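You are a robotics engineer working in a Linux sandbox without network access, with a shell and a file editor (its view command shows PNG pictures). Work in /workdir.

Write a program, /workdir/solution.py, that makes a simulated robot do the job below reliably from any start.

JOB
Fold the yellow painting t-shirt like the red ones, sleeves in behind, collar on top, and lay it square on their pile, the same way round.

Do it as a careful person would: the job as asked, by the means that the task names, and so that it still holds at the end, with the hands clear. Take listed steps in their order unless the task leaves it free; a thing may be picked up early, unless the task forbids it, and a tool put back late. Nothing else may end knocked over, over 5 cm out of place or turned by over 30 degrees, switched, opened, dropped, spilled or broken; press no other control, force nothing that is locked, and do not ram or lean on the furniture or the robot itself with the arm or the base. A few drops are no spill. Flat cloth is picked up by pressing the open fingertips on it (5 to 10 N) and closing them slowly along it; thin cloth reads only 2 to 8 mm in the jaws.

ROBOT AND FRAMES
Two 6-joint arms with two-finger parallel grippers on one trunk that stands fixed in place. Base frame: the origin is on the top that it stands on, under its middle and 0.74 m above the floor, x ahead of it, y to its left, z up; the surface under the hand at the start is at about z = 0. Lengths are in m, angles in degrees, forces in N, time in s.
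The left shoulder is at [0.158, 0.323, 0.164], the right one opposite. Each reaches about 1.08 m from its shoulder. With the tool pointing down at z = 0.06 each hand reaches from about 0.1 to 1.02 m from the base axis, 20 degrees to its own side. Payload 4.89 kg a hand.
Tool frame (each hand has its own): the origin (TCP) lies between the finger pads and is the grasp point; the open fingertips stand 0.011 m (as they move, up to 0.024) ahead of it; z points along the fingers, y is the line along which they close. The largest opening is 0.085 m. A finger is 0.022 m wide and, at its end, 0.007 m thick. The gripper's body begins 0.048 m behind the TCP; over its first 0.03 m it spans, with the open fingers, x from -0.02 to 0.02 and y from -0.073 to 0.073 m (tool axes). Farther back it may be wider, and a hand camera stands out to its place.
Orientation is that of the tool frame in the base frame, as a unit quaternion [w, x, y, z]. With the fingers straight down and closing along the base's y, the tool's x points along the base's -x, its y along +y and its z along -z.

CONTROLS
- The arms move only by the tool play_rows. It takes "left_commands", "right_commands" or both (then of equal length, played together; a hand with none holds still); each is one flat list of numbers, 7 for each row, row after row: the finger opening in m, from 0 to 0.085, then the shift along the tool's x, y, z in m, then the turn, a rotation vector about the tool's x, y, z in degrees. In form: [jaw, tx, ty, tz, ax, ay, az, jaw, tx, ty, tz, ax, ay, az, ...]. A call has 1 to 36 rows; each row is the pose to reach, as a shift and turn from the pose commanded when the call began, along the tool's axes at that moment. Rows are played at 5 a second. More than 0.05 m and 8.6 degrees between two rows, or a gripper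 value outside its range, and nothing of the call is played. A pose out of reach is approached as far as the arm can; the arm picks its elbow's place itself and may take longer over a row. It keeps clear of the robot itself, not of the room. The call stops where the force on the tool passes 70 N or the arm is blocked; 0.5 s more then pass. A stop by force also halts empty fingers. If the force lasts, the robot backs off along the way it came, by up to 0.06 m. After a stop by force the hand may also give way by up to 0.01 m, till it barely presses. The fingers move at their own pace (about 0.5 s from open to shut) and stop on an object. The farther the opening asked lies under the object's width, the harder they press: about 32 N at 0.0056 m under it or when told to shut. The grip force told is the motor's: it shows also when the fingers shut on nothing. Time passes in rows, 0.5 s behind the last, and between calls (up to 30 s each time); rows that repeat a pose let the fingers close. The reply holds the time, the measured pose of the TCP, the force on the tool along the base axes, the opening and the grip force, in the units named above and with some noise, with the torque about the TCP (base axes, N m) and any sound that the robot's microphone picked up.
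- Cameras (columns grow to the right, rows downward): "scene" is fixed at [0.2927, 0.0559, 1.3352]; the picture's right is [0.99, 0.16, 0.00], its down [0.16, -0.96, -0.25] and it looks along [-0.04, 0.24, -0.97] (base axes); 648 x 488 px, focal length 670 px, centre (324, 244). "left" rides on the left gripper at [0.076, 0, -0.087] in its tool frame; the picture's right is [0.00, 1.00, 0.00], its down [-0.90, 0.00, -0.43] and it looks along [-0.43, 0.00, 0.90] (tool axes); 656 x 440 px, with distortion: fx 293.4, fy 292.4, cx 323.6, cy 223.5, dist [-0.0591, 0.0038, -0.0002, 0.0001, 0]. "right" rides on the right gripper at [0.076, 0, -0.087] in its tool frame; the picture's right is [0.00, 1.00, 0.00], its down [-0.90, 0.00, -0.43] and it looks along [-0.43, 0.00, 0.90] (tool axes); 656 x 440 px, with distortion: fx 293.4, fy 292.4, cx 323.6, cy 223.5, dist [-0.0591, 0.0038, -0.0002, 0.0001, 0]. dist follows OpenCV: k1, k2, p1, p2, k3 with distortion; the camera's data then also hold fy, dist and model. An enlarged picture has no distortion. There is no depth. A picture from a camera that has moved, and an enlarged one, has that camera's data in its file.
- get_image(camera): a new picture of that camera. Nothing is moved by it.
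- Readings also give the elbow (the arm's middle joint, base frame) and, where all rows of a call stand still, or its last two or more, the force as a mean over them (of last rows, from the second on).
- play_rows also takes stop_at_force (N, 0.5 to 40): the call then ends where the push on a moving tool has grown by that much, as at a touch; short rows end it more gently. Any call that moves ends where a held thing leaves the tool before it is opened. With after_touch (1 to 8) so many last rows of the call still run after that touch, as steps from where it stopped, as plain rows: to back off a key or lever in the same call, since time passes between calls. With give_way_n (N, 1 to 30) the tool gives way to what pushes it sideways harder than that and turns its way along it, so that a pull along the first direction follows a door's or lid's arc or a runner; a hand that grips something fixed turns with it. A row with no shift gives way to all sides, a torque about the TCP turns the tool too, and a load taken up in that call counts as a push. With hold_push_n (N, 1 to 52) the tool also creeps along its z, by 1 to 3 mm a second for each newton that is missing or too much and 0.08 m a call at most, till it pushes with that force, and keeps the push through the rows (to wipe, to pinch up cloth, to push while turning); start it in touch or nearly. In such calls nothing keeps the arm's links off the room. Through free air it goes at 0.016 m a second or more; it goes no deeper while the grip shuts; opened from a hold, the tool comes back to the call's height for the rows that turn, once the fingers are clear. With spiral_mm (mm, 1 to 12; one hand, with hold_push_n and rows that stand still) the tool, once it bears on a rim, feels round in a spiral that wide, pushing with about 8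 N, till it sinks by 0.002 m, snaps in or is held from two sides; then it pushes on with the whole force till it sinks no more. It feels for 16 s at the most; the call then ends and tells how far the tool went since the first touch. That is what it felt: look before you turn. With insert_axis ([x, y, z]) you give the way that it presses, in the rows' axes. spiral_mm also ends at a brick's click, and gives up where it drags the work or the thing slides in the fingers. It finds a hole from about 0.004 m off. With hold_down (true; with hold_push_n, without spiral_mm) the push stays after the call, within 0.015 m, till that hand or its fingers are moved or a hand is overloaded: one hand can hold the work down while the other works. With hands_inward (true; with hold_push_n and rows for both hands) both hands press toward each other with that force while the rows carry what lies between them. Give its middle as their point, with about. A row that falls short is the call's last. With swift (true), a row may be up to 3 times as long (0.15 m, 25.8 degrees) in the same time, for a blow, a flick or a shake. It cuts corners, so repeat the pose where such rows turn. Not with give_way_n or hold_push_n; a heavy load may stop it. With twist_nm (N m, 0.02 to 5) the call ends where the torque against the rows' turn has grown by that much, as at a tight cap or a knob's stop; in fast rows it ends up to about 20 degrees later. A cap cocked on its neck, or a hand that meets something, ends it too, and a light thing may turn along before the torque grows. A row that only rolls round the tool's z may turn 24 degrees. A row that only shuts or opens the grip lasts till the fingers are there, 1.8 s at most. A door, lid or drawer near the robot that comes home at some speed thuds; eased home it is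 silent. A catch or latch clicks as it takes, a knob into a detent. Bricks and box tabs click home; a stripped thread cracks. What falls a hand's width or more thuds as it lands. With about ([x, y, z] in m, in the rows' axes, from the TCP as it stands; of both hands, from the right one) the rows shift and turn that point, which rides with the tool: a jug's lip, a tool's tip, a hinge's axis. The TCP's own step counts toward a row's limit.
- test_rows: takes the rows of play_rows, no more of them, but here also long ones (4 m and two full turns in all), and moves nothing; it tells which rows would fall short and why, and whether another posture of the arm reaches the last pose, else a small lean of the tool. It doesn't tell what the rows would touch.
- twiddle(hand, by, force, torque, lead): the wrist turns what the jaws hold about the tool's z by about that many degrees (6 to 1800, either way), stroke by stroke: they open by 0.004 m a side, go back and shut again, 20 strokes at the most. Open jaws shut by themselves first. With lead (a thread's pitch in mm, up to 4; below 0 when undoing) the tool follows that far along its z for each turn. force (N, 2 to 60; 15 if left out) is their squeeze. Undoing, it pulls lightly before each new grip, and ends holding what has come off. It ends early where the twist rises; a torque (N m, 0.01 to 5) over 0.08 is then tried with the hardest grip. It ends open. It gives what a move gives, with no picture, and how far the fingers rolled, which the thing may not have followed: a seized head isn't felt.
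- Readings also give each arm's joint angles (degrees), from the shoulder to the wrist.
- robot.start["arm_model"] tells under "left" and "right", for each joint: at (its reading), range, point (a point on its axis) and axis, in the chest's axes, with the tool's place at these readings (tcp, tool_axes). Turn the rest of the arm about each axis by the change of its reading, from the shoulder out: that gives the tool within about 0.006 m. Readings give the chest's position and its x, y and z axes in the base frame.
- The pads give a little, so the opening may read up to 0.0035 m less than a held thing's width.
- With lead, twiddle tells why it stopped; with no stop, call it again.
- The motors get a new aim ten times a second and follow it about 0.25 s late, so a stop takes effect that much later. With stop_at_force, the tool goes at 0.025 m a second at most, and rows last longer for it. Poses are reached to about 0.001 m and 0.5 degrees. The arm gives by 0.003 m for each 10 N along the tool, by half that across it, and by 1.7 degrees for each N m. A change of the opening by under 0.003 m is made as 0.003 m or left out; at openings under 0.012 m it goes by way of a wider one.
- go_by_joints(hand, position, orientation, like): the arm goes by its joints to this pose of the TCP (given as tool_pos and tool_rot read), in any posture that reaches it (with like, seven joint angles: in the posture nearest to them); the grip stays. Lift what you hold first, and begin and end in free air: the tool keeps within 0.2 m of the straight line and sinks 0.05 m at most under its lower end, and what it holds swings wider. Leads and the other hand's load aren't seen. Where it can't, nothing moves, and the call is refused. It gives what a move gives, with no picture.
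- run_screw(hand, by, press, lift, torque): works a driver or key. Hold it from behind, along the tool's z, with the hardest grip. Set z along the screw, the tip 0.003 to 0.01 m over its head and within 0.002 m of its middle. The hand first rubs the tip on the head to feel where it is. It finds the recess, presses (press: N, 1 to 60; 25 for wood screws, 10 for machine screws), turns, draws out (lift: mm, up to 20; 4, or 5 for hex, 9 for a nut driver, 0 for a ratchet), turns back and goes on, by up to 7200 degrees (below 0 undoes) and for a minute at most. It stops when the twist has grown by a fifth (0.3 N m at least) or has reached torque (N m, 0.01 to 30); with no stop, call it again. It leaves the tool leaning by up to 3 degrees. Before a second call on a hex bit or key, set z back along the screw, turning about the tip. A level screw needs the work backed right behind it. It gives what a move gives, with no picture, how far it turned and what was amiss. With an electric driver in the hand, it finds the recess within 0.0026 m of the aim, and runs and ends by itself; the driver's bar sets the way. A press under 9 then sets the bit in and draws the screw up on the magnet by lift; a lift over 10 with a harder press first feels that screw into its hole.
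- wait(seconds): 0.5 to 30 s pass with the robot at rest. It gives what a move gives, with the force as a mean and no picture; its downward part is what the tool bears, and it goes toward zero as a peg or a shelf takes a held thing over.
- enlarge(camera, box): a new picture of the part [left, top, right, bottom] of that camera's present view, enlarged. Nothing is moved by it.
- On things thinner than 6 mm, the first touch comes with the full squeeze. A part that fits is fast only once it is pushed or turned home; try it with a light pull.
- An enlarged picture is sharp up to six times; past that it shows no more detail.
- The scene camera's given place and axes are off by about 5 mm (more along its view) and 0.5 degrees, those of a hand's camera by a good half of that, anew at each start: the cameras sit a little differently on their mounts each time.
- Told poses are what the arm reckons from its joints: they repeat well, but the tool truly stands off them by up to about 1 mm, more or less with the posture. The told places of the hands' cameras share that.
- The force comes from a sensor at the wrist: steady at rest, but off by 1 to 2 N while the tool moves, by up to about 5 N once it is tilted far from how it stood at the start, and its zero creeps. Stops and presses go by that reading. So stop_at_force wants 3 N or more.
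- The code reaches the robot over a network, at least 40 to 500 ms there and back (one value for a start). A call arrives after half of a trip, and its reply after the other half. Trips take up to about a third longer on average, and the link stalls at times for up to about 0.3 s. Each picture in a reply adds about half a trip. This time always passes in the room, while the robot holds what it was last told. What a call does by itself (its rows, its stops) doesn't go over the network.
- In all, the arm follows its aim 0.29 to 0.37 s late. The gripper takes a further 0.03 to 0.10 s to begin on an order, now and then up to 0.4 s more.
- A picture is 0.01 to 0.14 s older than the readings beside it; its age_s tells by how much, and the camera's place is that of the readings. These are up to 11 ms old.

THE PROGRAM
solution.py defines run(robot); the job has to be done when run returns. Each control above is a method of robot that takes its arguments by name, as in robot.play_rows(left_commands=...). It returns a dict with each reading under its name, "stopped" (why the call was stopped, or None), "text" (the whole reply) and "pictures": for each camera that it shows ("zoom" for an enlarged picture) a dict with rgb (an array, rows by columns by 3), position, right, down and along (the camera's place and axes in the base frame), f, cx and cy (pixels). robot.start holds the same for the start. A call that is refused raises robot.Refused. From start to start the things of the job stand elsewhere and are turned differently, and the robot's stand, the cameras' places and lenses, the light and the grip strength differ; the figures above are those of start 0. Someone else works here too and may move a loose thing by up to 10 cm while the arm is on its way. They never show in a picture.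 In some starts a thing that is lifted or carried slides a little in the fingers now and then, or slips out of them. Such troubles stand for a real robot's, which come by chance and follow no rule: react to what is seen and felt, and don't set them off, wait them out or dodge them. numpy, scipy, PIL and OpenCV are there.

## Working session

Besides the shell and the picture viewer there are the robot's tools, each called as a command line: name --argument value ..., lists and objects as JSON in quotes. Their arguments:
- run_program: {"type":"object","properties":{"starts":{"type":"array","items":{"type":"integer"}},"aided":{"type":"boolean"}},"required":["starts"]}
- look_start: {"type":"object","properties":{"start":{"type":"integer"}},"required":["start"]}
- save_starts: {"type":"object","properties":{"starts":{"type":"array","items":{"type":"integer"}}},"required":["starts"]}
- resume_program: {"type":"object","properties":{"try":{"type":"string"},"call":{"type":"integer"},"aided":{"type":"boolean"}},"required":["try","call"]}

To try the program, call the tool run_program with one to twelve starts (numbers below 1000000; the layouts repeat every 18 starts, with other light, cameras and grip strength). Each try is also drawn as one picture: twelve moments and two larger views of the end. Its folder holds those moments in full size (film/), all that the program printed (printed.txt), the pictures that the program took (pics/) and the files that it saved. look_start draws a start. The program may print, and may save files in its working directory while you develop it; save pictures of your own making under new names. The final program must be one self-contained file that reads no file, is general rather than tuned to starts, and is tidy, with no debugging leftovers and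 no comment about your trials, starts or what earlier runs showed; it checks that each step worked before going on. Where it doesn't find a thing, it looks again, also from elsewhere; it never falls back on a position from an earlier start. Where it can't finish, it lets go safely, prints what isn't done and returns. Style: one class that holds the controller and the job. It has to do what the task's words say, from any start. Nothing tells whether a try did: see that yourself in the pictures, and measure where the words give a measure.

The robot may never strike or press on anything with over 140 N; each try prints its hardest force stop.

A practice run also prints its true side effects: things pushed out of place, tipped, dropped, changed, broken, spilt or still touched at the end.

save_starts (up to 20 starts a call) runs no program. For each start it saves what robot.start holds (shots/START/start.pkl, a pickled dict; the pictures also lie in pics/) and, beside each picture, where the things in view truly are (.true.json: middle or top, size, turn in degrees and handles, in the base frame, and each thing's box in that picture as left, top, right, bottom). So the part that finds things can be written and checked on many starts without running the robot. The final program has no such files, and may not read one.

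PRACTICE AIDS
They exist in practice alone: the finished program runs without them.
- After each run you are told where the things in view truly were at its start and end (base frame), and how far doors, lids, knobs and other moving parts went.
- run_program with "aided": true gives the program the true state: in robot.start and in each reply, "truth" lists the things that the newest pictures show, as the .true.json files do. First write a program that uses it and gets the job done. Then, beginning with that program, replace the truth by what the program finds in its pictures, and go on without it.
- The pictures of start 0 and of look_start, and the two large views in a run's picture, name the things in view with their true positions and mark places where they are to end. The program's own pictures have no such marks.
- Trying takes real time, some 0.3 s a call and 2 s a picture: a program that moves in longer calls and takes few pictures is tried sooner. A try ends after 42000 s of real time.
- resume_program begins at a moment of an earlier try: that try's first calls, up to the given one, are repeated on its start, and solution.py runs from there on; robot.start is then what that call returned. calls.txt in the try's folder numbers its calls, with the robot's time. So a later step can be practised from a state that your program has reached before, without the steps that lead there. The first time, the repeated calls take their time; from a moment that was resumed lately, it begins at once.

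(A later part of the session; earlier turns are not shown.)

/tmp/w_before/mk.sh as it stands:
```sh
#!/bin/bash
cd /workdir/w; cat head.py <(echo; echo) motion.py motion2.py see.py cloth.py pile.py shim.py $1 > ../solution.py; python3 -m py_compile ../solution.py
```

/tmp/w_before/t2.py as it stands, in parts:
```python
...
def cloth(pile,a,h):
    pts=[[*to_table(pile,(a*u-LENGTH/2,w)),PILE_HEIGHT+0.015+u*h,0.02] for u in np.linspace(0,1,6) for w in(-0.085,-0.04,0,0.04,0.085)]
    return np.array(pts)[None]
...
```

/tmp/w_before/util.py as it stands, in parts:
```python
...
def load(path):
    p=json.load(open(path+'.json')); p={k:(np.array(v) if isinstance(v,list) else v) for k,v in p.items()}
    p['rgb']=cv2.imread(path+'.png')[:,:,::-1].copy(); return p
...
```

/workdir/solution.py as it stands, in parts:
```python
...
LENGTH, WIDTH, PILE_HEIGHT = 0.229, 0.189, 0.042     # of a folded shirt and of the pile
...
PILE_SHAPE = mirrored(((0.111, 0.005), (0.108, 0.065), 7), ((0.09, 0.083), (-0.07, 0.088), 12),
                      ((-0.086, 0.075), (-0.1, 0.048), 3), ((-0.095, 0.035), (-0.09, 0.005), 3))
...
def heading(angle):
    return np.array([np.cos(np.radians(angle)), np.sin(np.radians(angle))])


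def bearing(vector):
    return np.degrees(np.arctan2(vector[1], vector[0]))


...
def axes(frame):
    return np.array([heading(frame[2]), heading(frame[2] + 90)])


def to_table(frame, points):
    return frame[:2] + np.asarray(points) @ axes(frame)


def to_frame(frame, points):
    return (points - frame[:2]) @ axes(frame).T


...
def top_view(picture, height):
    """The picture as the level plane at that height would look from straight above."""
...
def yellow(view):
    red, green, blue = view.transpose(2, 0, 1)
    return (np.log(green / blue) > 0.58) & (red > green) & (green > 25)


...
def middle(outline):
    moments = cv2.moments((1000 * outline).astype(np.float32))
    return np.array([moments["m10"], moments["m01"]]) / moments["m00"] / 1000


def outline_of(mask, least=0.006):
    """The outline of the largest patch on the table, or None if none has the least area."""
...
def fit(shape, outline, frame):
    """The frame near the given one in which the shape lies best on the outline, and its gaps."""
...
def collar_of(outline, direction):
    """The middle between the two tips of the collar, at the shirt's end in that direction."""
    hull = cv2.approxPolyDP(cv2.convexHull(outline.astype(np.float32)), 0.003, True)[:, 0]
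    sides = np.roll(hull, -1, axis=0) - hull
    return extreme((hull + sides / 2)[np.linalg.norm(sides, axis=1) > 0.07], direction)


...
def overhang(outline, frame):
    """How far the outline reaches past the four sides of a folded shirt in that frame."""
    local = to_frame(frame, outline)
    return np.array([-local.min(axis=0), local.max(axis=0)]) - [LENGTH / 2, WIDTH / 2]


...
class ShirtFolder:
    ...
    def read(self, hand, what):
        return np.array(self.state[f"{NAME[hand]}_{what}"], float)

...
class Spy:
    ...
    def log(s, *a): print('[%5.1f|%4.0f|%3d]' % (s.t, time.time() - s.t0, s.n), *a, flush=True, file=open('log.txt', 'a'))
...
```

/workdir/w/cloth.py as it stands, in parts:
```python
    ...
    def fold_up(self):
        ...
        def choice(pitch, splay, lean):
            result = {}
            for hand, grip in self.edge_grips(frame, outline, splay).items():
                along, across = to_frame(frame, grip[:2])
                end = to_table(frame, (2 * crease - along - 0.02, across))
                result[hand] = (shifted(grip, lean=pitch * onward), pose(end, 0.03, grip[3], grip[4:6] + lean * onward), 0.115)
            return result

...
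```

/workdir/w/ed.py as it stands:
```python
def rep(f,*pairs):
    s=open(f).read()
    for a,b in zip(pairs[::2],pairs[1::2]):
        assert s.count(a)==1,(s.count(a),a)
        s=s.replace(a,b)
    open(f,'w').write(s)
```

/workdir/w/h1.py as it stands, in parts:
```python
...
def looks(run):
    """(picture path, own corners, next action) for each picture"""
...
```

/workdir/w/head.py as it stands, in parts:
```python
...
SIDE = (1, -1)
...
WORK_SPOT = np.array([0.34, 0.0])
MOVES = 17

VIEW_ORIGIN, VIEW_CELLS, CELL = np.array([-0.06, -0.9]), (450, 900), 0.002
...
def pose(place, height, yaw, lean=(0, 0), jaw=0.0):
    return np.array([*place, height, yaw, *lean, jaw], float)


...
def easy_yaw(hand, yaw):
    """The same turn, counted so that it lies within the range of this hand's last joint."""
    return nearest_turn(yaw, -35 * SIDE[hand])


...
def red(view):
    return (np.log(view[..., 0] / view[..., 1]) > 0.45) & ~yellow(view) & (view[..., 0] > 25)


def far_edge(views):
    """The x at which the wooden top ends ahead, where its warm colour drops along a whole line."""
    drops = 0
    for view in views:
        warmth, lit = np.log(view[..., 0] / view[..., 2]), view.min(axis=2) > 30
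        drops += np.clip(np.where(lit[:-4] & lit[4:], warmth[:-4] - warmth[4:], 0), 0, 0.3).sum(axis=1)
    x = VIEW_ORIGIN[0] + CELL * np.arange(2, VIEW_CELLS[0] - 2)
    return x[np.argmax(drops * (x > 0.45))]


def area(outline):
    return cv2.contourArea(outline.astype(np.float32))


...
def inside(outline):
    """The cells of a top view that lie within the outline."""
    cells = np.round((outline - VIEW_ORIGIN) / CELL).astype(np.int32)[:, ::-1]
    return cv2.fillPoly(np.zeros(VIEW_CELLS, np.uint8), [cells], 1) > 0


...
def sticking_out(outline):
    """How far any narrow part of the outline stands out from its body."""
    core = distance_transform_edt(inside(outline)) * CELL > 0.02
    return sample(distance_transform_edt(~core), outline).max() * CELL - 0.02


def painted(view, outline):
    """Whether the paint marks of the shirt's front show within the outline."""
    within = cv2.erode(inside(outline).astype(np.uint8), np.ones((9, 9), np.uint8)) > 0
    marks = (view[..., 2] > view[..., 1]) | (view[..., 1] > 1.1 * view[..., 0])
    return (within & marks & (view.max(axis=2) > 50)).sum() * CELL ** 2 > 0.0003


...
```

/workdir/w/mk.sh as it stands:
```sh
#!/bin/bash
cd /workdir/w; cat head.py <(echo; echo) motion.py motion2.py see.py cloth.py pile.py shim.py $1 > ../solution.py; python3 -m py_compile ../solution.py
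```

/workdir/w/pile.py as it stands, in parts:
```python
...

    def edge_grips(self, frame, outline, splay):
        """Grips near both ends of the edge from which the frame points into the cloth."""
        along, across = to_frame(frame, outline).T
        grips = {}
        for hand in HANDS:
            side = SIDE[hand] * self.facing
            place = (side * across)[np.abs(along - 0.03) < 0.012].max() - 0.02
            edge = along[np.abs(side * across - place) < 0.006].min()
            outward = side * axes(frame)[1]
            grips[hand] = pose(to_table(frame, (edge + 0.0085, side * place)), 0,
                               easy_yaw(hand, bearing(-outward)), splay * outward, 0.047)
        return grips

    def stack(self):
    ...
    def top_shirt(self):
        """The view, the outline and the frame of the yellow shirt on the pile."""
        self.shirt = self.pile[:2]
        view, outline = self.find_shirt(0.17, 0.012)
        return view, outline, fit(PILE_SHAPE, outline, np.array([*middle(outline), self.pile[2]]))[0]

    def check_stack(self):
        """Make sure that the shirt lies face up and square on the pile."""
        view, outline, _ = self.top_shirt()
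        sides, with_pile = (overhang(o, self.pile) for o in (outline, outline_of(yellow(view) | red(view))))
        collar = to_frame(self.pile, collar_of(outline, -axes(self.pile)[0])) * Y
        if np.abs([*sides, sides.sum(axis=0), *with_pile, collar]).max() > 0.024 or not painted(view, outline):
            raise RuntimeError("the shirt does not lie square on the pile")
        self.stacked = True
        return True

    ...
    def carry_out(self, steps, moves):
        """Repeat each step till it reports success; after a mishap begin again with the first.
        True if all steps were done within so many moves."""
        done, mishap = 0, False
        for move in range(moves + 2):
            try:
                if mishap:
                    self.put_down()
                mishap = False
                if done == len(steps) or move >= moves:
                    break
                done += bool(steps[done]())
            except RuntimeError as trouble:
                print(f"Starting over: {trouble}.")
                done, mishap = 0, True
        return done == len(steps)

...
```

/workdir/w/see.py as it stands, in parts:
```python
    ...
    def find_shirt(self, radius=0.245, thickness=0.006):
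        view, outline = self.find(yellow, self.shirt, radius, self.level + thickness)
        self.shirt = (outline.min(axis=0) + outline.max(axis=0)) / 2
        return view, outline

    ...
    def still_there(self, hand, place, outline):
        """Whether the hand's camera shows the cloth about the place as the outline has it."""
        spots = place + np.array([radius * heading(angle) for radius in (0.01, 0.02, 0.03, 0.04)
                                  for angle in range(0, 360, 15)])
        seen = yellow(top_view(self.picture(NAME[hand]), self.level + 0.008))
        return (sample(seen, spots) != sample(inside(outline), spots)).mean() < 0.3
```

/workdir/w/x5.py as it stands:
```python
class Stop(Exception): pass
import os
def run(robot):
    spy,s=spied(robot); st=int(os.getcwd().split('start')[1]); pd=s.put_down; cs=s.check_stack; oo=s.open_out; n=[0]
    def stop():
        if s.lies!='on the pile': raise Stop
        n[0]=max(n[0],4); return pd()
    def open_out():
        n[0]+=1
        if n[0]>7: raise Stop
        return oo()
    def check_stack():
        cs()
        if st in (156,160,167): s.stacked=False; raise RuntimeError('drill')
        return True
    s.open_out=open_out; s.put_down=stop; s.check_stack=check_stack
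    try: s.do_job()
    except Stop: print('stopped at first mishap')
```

View /tmp/m.png

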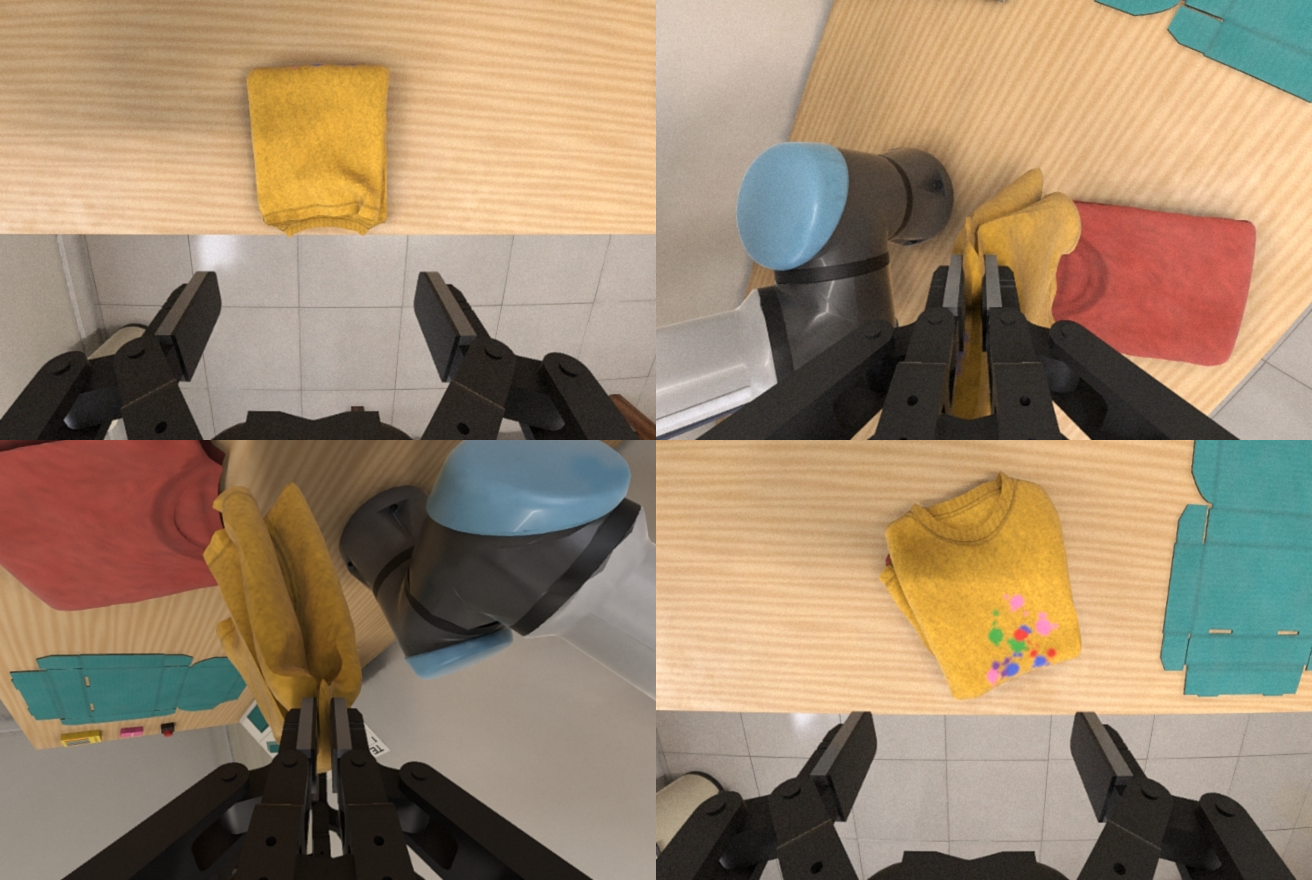

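```bash
cd /workdir/w; diff <(sed -n '/def fold_up/,/def check_stack/p' ../runs/032_start144/solution.py) <(sed -n '/def fold_up/,/def check_stack/p' ../solution.py) | grep -E 'crease|0.016, 1|0.235' | cut -c1-150; cat > g12.py <<'E'
from h1 import *
for run in sorted(sum((glob.glob('/workdir/runs/%s*'%r) for r in sys.argv[1:]),[])):
    L=open(run+'/log.txt').read().split('\n'); K=looks(run); gi=[i for i,l in enumerate(L) if 'get_image' in l]
    for i,l in enumerate(L):
        if '   pile [' not in l: continue
        pile=np.array(list(map(float,re.findall(r' pile \[(.*)\]',l)[0].split())))
        def own(l): m=re.search(r'own (\[\[.*\]\]) neck (\[.*?\])',l); return np.vstack([ast.literal_eval(m[1]),ast.literal_eval(m[2])])
        A=own(next(x for x in L[i:] if ' own ' in x)); f=np.sign(heading(pile[2])[0])
        j=next(k for k in range(i,0,-1) if 'pinch True' in L[k]); T=own(next(x for x in L[j::-1] if ' own ' in x))
        tc=lambda l:np.array([list(map(float,m.split())) for m in re.findall(r'[lr]\[([-\d. ]*)\] F',l)])
        g=tc(L[j-1])[:,:2]; hang=tc(L[j+1])
        s=next(k for k in range(i,0,-1) if '>> stack' in L[k]); ks=[k for k,x in enumerate(gi) if s<x<j and 'find_pile' not in K[k][2]]
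        o=outline_of(yellow(top_view(load(K[ks[-2]][0]),0.012))); fr,gp=fit(PILE_SHAPE,o,np.array([*middle(o),bearing(-f*X)])); oh=overhang(o,fr).sum(0); fr=np.array([*to_table(fr,(LENGTH/2,0)),fr[2]+180])
        gl=to_frame(fr,g)[::int(f)]; n=to_frame(fr,T[4,:2]); c=to_frame(fr,collar_of(o,axes(fr)[0])); a=to_frame(pile,A[:,:2])
        v=top_view(load(K[next(k for k,x in enumerate(gi) if x>i)][0]),PILE_HEIGHT+0.012); op=outline_of(yellow(v)); f2,_=fit(PILE_SHAPE,op,pile)
        print(run.split('start')[1],'size%4d%4d'%tuple(1000*oh),'grip skew %3d mid %3d'%(1000*(gl[0,0]-gl[1,0]),1000*gl[:,1].mean()),'neck %3d %3d seen %3d %3d'%(*1000*n,*1000*c),'| hang dz %2d'%(1000*(hang[0,2]-hang[1,2])),'| neck %4d %3d z %d'%(*1000*a[4],1000*A[4,2]),'over',*['%3d'%x for x in 1000*overhang(op,pile).T.ravel()],'fit %3d %3d %4.1f'%(*1000*to_frame(pile,f2[:2]),f2[2]-pile[2]))
E
python3 g12.py 032 033
```

```text
<         onward, crease = axes(frame)[0], to_frame(frame, outline)[:, 0].max() - LENGTH + 0.014
>         onward, crease = axes(frame)[0], to_frame(frame, outline)[:, 0].max() - LENGTH + 0.004
<                 end = to_table(frame, (2 * crease - along - drift - 0.004, across))
>                 end = to_table(frame, (2 * crease - along - 0.02, across))
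<                 (0, 0.235, 0), (0.005, 0.19, 0), (0.1, 0.1, 0.45), (0.185, 0.035, 0.9), (0.203, 0.016, 1))]
>                 (0, 0.235, 0), (0.005, 0.19, 0), (0.1, 0.1, 0.45), (0.18, 0.035, 0.9), (0.197, 0.016, 1))]
144 size -14  -8 grip skew  -4 mid   2 neck 199   2 seen 211  13 | hang dz  4 | neck  -91  -1 z 43 over -13   4   0   9 fit   3   0  0.6
147 size -16  -9 grip skew  -2 mid   1 neck 188   2 seen 212   1 | hang dz  1 | neck  -86  13 z 54 over -19  13   2   4 fit   6   7  1.1
148 size  -6 -14 grip skew   0 mid   0 neck 193   2 seen 217   1 | hang dz  1 | neck  -81  -3 z 52 over -18  10   1  -2 fit   6   2  2.6
150 size -22  -7 grip skew   7 mid   0 neck 206   0 seen 211   9 | hang dz  3 | neck  -97  23 z 44 over   0  -7  16  27 fit  -9  21 -7.5
151 size  -9 -16 grip skew   3 mid   0 neck 176   5 seen 209   2 | hang dz -3 | neck  -72   3 z 55 over -16  11 -11  12 fit  11   6 -0.3
155 size  -9 -14 grip skew  -1 mid   0 neck 190   8 seen 211  23 | hang dz  2 | neck  -88  14 z 47 over -14   3  -4   4 fit   2   7 -0.7
156 size  -8 -13 grip skew   1 mid   0 neck 217  16 seen 218  -9 | hang dz  1 | neck -117  21 z 24 over   1  -5  -8  -1 fit  -5   3 -1.7
157 size  -8 -13 grip skew  -3 mid   0 neck 212   2 seen 219   2 | hang dz  4 | neck -114   1 z 35 over   5  -3  -7  11 fit -20   5 -0.9
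158 size  -6 -17 grip skew   4 mid  -1 neck 219  19 seen 221  -3 | hang dz  4 | neck -120  17 z 29 over   3   5  -9   8 fit   6   3 -0.5
159 size -11 -13 grip skew   3 mid   0 neck 211   5 seen 217   3 | hang dz  5 | neck -107  27 z 43 over   0   5   1  19 fit -12  13 -5.5
160 size  -1  -7 grip skew   4 mid   0 neck 217  -4 seen 224  -5 | hang dz -2 | neck -116   1 z 28 over   8  -8   0   5 fit -19   2 -0.3
161 size  -5  -6 grip skew   1 mid   1 neck 215  26 seen 219  -2 | hang dz  2 | neck -116  25 z 27 over   9   0   0   3 fit   1   0  1.3
162 size  -9 -11 grip skew   0 mid   0 neck 209 -12 seen 218  -7 | hang dz  3 | neck -110 -10 z 42 over   4  -4   2  17 fit -17   0 -0.3
164 size -14 -20 grip skew   0 mid   0 neck 206 -15 seen 214 -13 | hang dz  5 | neck  -99 -19 z 43 over  -9   5   1   2 fit  -2  -3 -1.3
167 size -15 -15 grip skew  -2 mid  -2 neck 202  -6 seen 211   3 | hang dz  4 | neck -106  -6 z 43 over  -3  -4  -1   9 fit  -9   0 -0.4
169 size -10 -26 grip skew   0 mid  -1 neck 207   5 seen 217   4 | hang dz -3 | neck -106   1 z 43 over   0   4  -6   0 fit -12   2  1.4
```

```bash
cd /workdir/w; cat > g13.py <<'E'
from h1 import *
for run in sorted(sum((glob.glob('/workdir/runs/%s*'%r) for r in sys.argv[1:]),[])):
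    L=open(run+'/log.txt').read().split('\n')
    for i,l in enumerate(L):
        if '   pile [' not in l: continue
        pile=np.array(list(map(float,re.findall(r' pile \[(.*)\]',l)[0].split())))
        def own(l): m=re.search(r'own (\[\[.*\]\]) neck (\[.*?\])',l); return np.vstack([ast.literal_eval(m[1]),ast.literal_eval(m[2])])
        la=next(x for x in L[i:] if ' own ' in x); A=own(la); f=np.sign(heading(pile[2])[0])
        j=next(k for k in range(i,0,-1) if 'pinch True' in L[k]); T=own(next(x for x in L[j::-1] if ' own ' in x))
        g=np.array([list(map(float,m.split())) for m in re.findall(r'[lr]\[([-\d. ]*)\] F',L[j-1])])[:,:2]
        a=np.c_[to_frame(pile,A[:,:2]),A[:,2]]
        print(run.split('start')[1],'table hem y',*['%4d'%x for x in 1000*f*(T[:2,1]-g[:,1].mean())],'| pile',*['(%4d %3d %2d)'%tuple(x) for x in 1000*a[:4]],la.split('open')[1])
E
python3 g13.py 032 033
```

```text
144 table hem y    1   60 | pile ( -81 -45 50) ( -47  56 48) ( -49   1 50) (  -8  43 63)  0.27 top 0.083
147 table hem y  -48   65 | pile ( -88 -72 66) ( -72  46 56) ( -16  53 62) (  21   4 56)  0.25 top 0.082
148 table hem y  -44    8 | pile ( -94 -66 51) ( -80  23 46) (   0 -58 55) (  18  71 54)  0.26 top 0.071
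150 table hem y   -2   39 | pile ( -90 -112 47) ( -71  84 60) ( -53  33 63) ( -20  49 50)  0.29 top 0.085
151 table hem y  -16   30 | pile ( -77 -34 47) ( -94  71 50) (  31  27 51) (   7 -19 53)  0.25 top 0.082
155 table hem y  -30   36 | pile ( -90 -64 52) ( -89  43 49) (  19  15 55) (   6  25 50)  0.26 top 0.078
156 table hem y  -23    9 | pile ( -49 -25 46) ( -61  53 54) ( -41 -33 73) ( -49  26 54)  0.29 top 0.08
157 table hem y  -20   18 | pile ( -82 -45 45) ( -74  66 45) ( -53 -52 63) ( -35  57 54)  0.29 top 0.074
158 table hem y  -23   15 | pile ( -32 -19 51) ( -51  72 46) ( -75  -9 63) ( -47  23 45)  0.3 top 0.08
159 table hem y  -38   17 | pile ( -71 -77 55) ( -63  60 46) ( -61 -14 54) ( -28  40 57)  0.3 top 0.073
160 table hem y  -23   26 | pile ( -79 -53 46) ( -65  22 59) ( -60 -41 56) ( -41  47 59)  0.29 top 0.079
161 table hem y  -29   13 | pile ( -51 -40 53) ( -65  43 54) ( -68  -6 63) ( -39   9 56)  0.29 top 0.08
162 table hem y  -38   23 | pile ( -81 -51 52) ( -79  62 48) ( -69 -17 62) ( -44  44 58)  0.28 top 0.078
164 table hem y  -13   27 | pile ( -82 -39 51) ( -73  63 53) ( -45 -28 56) ( -19  32 55)  0.27 top 0.076
167 table hem y   -7   27 | pile ( -85 -32 51) ( -80  75 45) ( -65 -19 64) ( -18  27 56)  0.28 top 0.083
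169 table hem y  -14   27 | pile ( -68 -23 53) ( -72  62 45) ( -25  20 57) (  -2 -17 49)  0.27 top 0.081
```

```bash
cd /workdir/w; cat > g14.py <<'E'
# the stacked shirt: measures and crops (works for dev runs)
from h1 import *
def box(v,fr):
    a,b=np.meshgrid(np.arange(0.15,-0.15,-0.001),np.arange(0.135,-0.135,-0.001),indexing='ij'); P=(to_table(fr,np.dstack([a,b]))-VIEW_ORIGIN)/CELL
    im=np.clip(cv2.remap(v,P[...,1].astype(np.float32),P[...,0].astype(np.float32),cv2.INTER_CUBIC),0,255).astype(np.uint8)[:,:,::-1].copy()
    cv2.rectangle(im,(135-94,150-114),(135+94,150+114),(255,255,255),1); return im
ims=[]
for run in sorted(sum((glob.glob('/workdir/runs/%s*'%r) for r in sys.argv[1:]),[])):
    L=open(run+'/log.txt').read().split('\n'); K=looks(run); gi=[i for i,l in enumerate(L) if 'get_image' in l]
    for i,l in enumerate(L):
        if '   pile [' not in l: continue
        pile=np.array(list(map(float,re.findall(r' pile \[(.*)\]',l)[0].split())))
        v=top_view(load(K[next(k for k,x in enumerate(gi) if x>i)][0]),PILE_HEIGHT+0.012); o=outline_of(yellow(v))
        P=to_frame(pile,VIEW_ORIGIN+CELL*np.argwhere(inside(o))); r=cv2.minAreaRect(o.astype(np.float32))
        q=np.percentile(P,[0,2,98,100],axis=0)
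        print(run.split('start')[1],'out %2d'%(1000*sticking_out(o)),'beyond 2%%: %s'%(1000*np.r_[q[1]-q[0],q[3]-q[2]]).round(),'fill %.2f'%(area(o)/r[1][0]/r[1][1]),'rect %d %d'%tuple(sorted(1000*np.array(r[1]))),'turn %.1f'%((r[2]-pile[2]+45)%90-45),'over',(1000*overhang(o,pile).T.ravel()).round(),'collar %d'%(1000*to_frame(pile,collar_of(o,-axes(pile)[0]))[1]))
        im=box(v,pile); cv2.putText(im,run.split('start')[1],(2,14),0,0.5,(255,0,255),1); ims.append(im)
C=6
while len(ims)%C: ims.append(0*ims[0])
cv2.imwrite('/tmp/m.png',np.vstack([np.hstack(ims[i:i+C]) for i in range(0,len(ims),C)]))
E
python3 g14.py 032 033
```

```text
144 out 38 beyond 2%: [13.  8. 10. 12.] fill 0.82 rect 198 217 turn 2.1 over [-14.   5.  -1.  10.] collar -6
147 out 44 beyond 2%: [13. 16.  8.  9.] fill 0.79 rect 195 221 turn -0.3 over [-20.  13.   2.   4.] collar 15
148 out 33 beyond 2%: [ 9. 11.  9.  5.] fill 0.84 rect 187 219 turn 1.3 over [-19.  10.   2.  -3.] collar -1
150 out 21 beyond 2%: [14. 13. 10. 14.] fill 0.78 rect 218 233 turn -2.4 over [-1. -7. 17. 27.] collar 28
151 out  9 beyond 2%: [17.  7.  9. 13.] fill 0.83 rect 191 218 turn 2.7 over [-16.  11. -11.  13.] collar 9
155 out 52 beyond 2%: [11. 13.  9.  9.] fill 0.81 rect 188 217 turn 1.0 over [-14.   3.  -5.   5.] collar 19
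156 out  5 beyond 2%: [13.  7.  5.  8.] fill 0.90 rect 178 225 turn -2.8 over [ 2. -6. -8. -1.] collar 23
157 out 44 beyond 2%: [12.  6.  9. 11.] fill 0.79 rect 193 231 turn 0.2 over [ 5. -3. -7. 12.] collar 3
158 out  4 beyond 2%: [11.  6.  7.  9.] fill 0.89 rect 188 236 turn 0.7 over [ 3.  6. -9.  8.] collar -3
159 out 60 beyond 2%: [14. 13. 13. 11.] fill 0.75 rect 211 231 turn -1.9 over [ 1.  6.  2. 20.] collar 25
160 out 46 beyond 2%: [13.  7.  8.  9.] fill 0.80 rect 194 228 turn -0.3 over [ 8. -9.  1.  5.] collar 0
161 out  7 beyond 2%: [15.  9.  6. 10.] fill 0.88 rect 193 233 turn 3.9 over [10. -0.  1.  3.] collar -4
162 out 29 beyond 2%: [13. 10. 10. 15.] fill 0.80 rect 208 228 turn 0.6 over [ 5. -4.  3. 18.] collar -3
164 out 36 beyond 2%: [13.  8. 10. 11.] fill 0.80 rect 193 224 turn 0.1 over [-10.   6.   2.   3.] collar -14
167 out 42 beyond 2%: [12.  7. 10. 12.] fill 0.79 rect 196 221 turn 0.7 over [-3. -4. -1.  9.] collar -6
169 out 58 beyond 2%: [14.  7. 13.  9.] fill 0.81 rect 182 228 turn 3.1 over [ 0.  4. -7.  0.] collar -2
```

View /tmp/m.png

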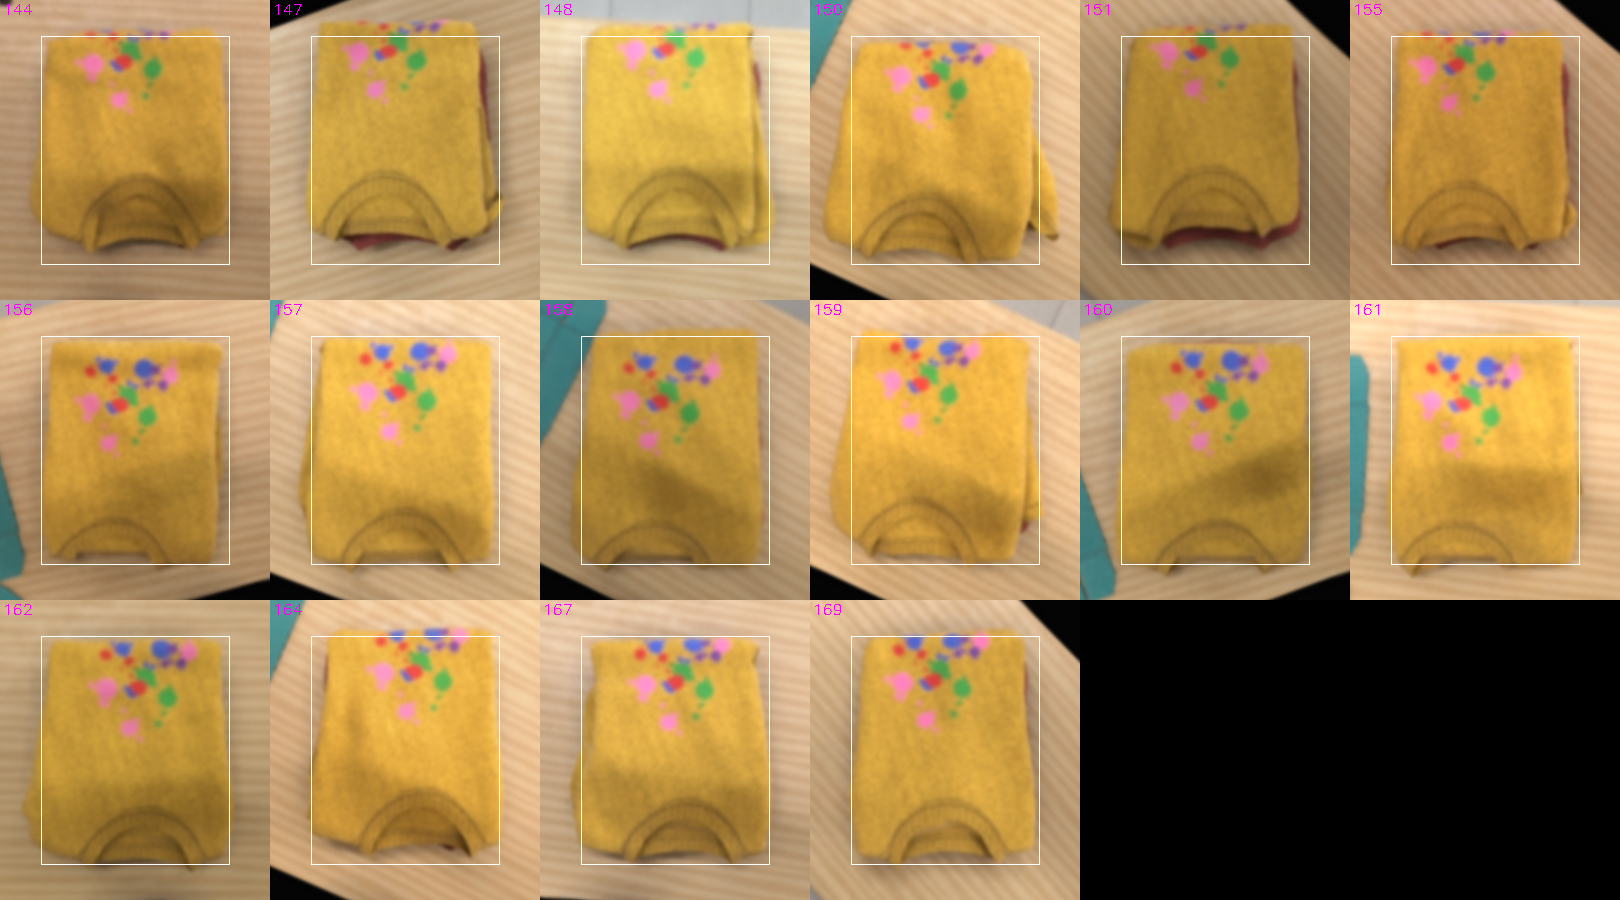

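```bash
cd /workdir/w; python3 - <<'E'
from ed import rep
rep('head.py','''def painted(view, outline):
    """Whether the paint marks of the shirt's front show within the outline."""
    within = cv2.erode(inside(outline).astype(np.uint8), np.ones((9, 9), np.uint8)) > 0
    marks = (view[..., 2] > view[..., 1]) | (view[..., 1] > 1.1 * view[..., 0])
    return (within & marks & (view.max(axis=2) > 50)).sum() * CELL ** 2 > 0.0003
''','''def with_paint(view, outline):
    """The outline without the notches that paint marks cut into it."""
    hull = inside(cv2.convexHull(outline.astype(np.float32))[:, 0])
    marks = distance_transform_edt(~(hull & (paint(view) | red(view)))) < 4
    return outline_of(inside(outline) | (hull & marks))


def painted(view, outline):
    """Whether the paint marks of the shirt's front show within the outline."""
    within = distance_transform_edt(inside(outline)) > 4
    return (within & paint(view)).sum() * CELL ** 2 > 0.0003
''','''def far_edge(''','''def paint(view):
    return ((view[..., 2] > view[..., 1]) | (view[..., 1] > 1.1 * view[..., 0])) & (view.max(axis=2) > 50)


def far_edge(''','MOVES = 17','MOVES = 60')
rep('pile.py','''        view, outline = self.find_shirt(0.17, 0.012)
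        return view''','''        view, outline = self.find_shirt(0.17, 0.012)
        outline = with_paint(view, outline)
        return view''')
rep('g14.py','o=outline_of(yellow(v))','o=with_paint(v,outline_of(yellow(v))); f2=fit(PILE_SHAPE,o,np.array([*middle(o),pile[2]]))[0]',"'collar %d'","'fit %d %d %.1f'%(*1000*to_frame(pile,f2[:2]),f2[2]-pile[2]),painted(v,o),'collar %d'","'beyond 2%%: %s'%(1000*np.r_[q[1]-q[0],q[3]-q[2]]).round(),","")
E
./mk.sh x5.py; python3 g14.py 032 033
```

```text
144 out  5 fill 0.87 rect 197 217 turn 0.9 over [-14.   5.  -1.  10.] fit 5 0 0.6 True collar -6
147 out  4 fill 0.86 rect 195 222 turn -1.3 over [-20.  14.   2.   4.] fit 13 5 1.3 True collar 15
148 out  6 fill 0.89 rect 188 221 turn 0.2 over [-18.  10.   2.  -3.] fit 10 3 2.2 True collar 8
150 out 14 fill 0.80 rect 219 233 turn -1.9 over [-1. -7. 17. 27.] fit -5 17 -5.9 True collar 28
151 out  6 fill 0.87 rect 191 219 turn 2.4 over [-16.  11. -11.  13.] fit 11 6 -0.2 True collar 10
155 out  4 fill 0.88 rect 188 218 turn 1.6 over [-14.   4.  -5.   5.] fit 5 6 -0.8 True collar 19
156 out  5 fill 0.90 rect 178 225 turn -2.8 over [ 2. -6. -8. -1.] fit -5 3 -1.7 True collar 23
157 out  4 fill 0.88 rect 193 231 turn 0.2 over [ 5. -2. -7. 12.] fit -2 5 -3.2 True collar 3
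158 out  4 fill 0.89 rect 188 236 turn 0.7 over [ 3.  6. -9.  8.] fit 6 3 -0.5 True collar -3
159 out  4 fill 0.83 rect 211 232 turn -2.5 over [ 1.  6.  2. 20.] fit 0 0 4.6 True collar 25
160 out  4 fill 0.88 rect 194 229 turn -0.1 over [ 8. -8.  1.  5.] fit -8 -1 0.9 True collar 0
161 out  7 fill 0.88 rect 193 233 turn 3.9 over [10. -0.  1.  3.] fit 1 0 1.3 True collar -4
162 out  4 fill 0.84 rect 209 229 turn -1.6 over [ 5. -4.  3. 18.] fit -2 -2 2.3 True collar -3
164 out  6 fill 0.87 rect 193 225 turn -0.1 over [-9.  6.  2.  3.] fit 6 -3 -0.5 True collar -14
167 out  7 fill 0.86 rect 196 222 turn 0.7 over [-3. -4. -1.  9.] fit -2 1 1.5 True collar -6
169 out  4 fill 0.89 rect 182 228 turn 3.2 over [ 0.  5. -7.  0.] fit 3 3 0.4 True collar -2
```

```bash
cd /workdir/w; python3 - <<'E'
from ed import rep
rep('see.py','.mean() < 0.3\n','.mean() < 0.3 + 0.1 * self.misses\n')
rep('cloth.py','- LENGTH + 0.004','- LENGTH + 0.007','self.edge_grips(frame, outline, splay).items()','self.edge_grips(frame, outline, splay, False).items()')
rep('pile.py','''    def edge_grips(self, frame, outline, splay):
        """Grips near both ends of the edge from which the frame points into the cloth."""
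        along, across = to_frame(frame, outline).T
        grips = {}
        for hand in HANDS:
            side = SIDE[hand] * self.facing
            place = (side * across)[np.abs(along - 0.03) < 0.012].max() - 0.02
            edge = along[np.abs(side * across - place) < 0.006].min()
            outward = side * axes(frame)[1]
            grips[hand] = pose(to_table(frame, (edge + 0.0085, side * place)), 0,
                               easy_yaw(hand, bearing(-outward)), splay * outward, 0.047)
        return grips
''','''    def edge_grips(self, frame, outline, splay, abreast):
        """Grips near both ends of the edge from which the frame points into the cloth. They
        follow a slanting edge unless they are to stand abreast."""
        along, across = to_frame(frame, outline).T
        row = across[np.abs(along - 0.03) < 0.012]
        places = [row.max() - 0.02, row.min() + 0.02][::self.facing]
        edges = [along[np.abs(across - place) < 0.006].min() for place in places]
        grips = {}
        for hand in HANDS:
            edge = np.mean(edges) if abreast else edges[hand]
            outward = SIDE[hand] * self.facing * axes(frame)[1]
            grips[hand] = pose(to_table(frame, (edge + 0.0095, places[hand])), 0,
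                               easy_yaw(hand, bearing(-outward)), splay * outward, 0.047)
        return grips
''','self.edge_grips(frame, outline, splay)\n','self.edge_grips(frame, outline, splay, True)\n',
'''        if np.abs([*sides, sides.sum(axis=0), *with_pile, collar]).max() > 0.024 or not painted(view, outline):
''','''        worst = np.abs([*sides, sides.sum(axis=0), *with_pile, collar]).max()
        if worst > 0.021 or sticking_out(outline) > 0.012 or not painted(view, outline):
''','except RuntimeError as trouble:','except (RuntimeError, ValueError, self.robot.Refused) as trouble:')
E
printf '\n\ndef run(robot):\n    ShirtFolder(robot).do_job()\n' > tail.py
cat > fin.sh <<'E'
#!/bin/bash
cd /workdir/w; cat head.py <(echo; echo) motion.py motion2.py see.py cloth.py pile.py | sed -e :a -e '/^\n*$/{$d;N;ba' -e '}' | cat - tail.py > ../solution.py; python3 -m py_compile ../solution.py
E
chmod +x fin.sh; ./fin.sh; awk 'length>110{print FILENAME":"FNR": "length}' head.py motion.py motion2.py see.py cloth.py pile.py | tr '\n' ' '; tail -8 ../solution.py; wc ../solution.py; python3 -m pyflakes ../solution.py
```

```text
motion.py:72: 115 motion.py:100: 116 motion.py:152: 113 motion2.py:11: 115 motion2.py:73: 111 see.py:69: 116 cloth.py:16: 111 cloth.py:31: 116 cloth.py:84: 113 cloth.py:210: 116 cloth.py:240: 117 cloth.py:261: 127 pile.py:16: 116 pile.py:52: 121 pile.py:94: 113 pile.py:102: 112 pile.py:174: 114 pile.py:229: 124 pile.py:236: 112 pile.py:257: 111             print("Not done: the yellow shirt does not lie folded on the pile.")
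        if not self.carry_out([self.return_pile], 8):
            print("Not done: the pile is not back in its place.")
        self.carry_out([self.clear_hands], 2)


def run(robot):
    ShirtFolder(robot).do_job()
 1165  7211 58955 ../solution.py
python3.13: No module named pyflakes
```

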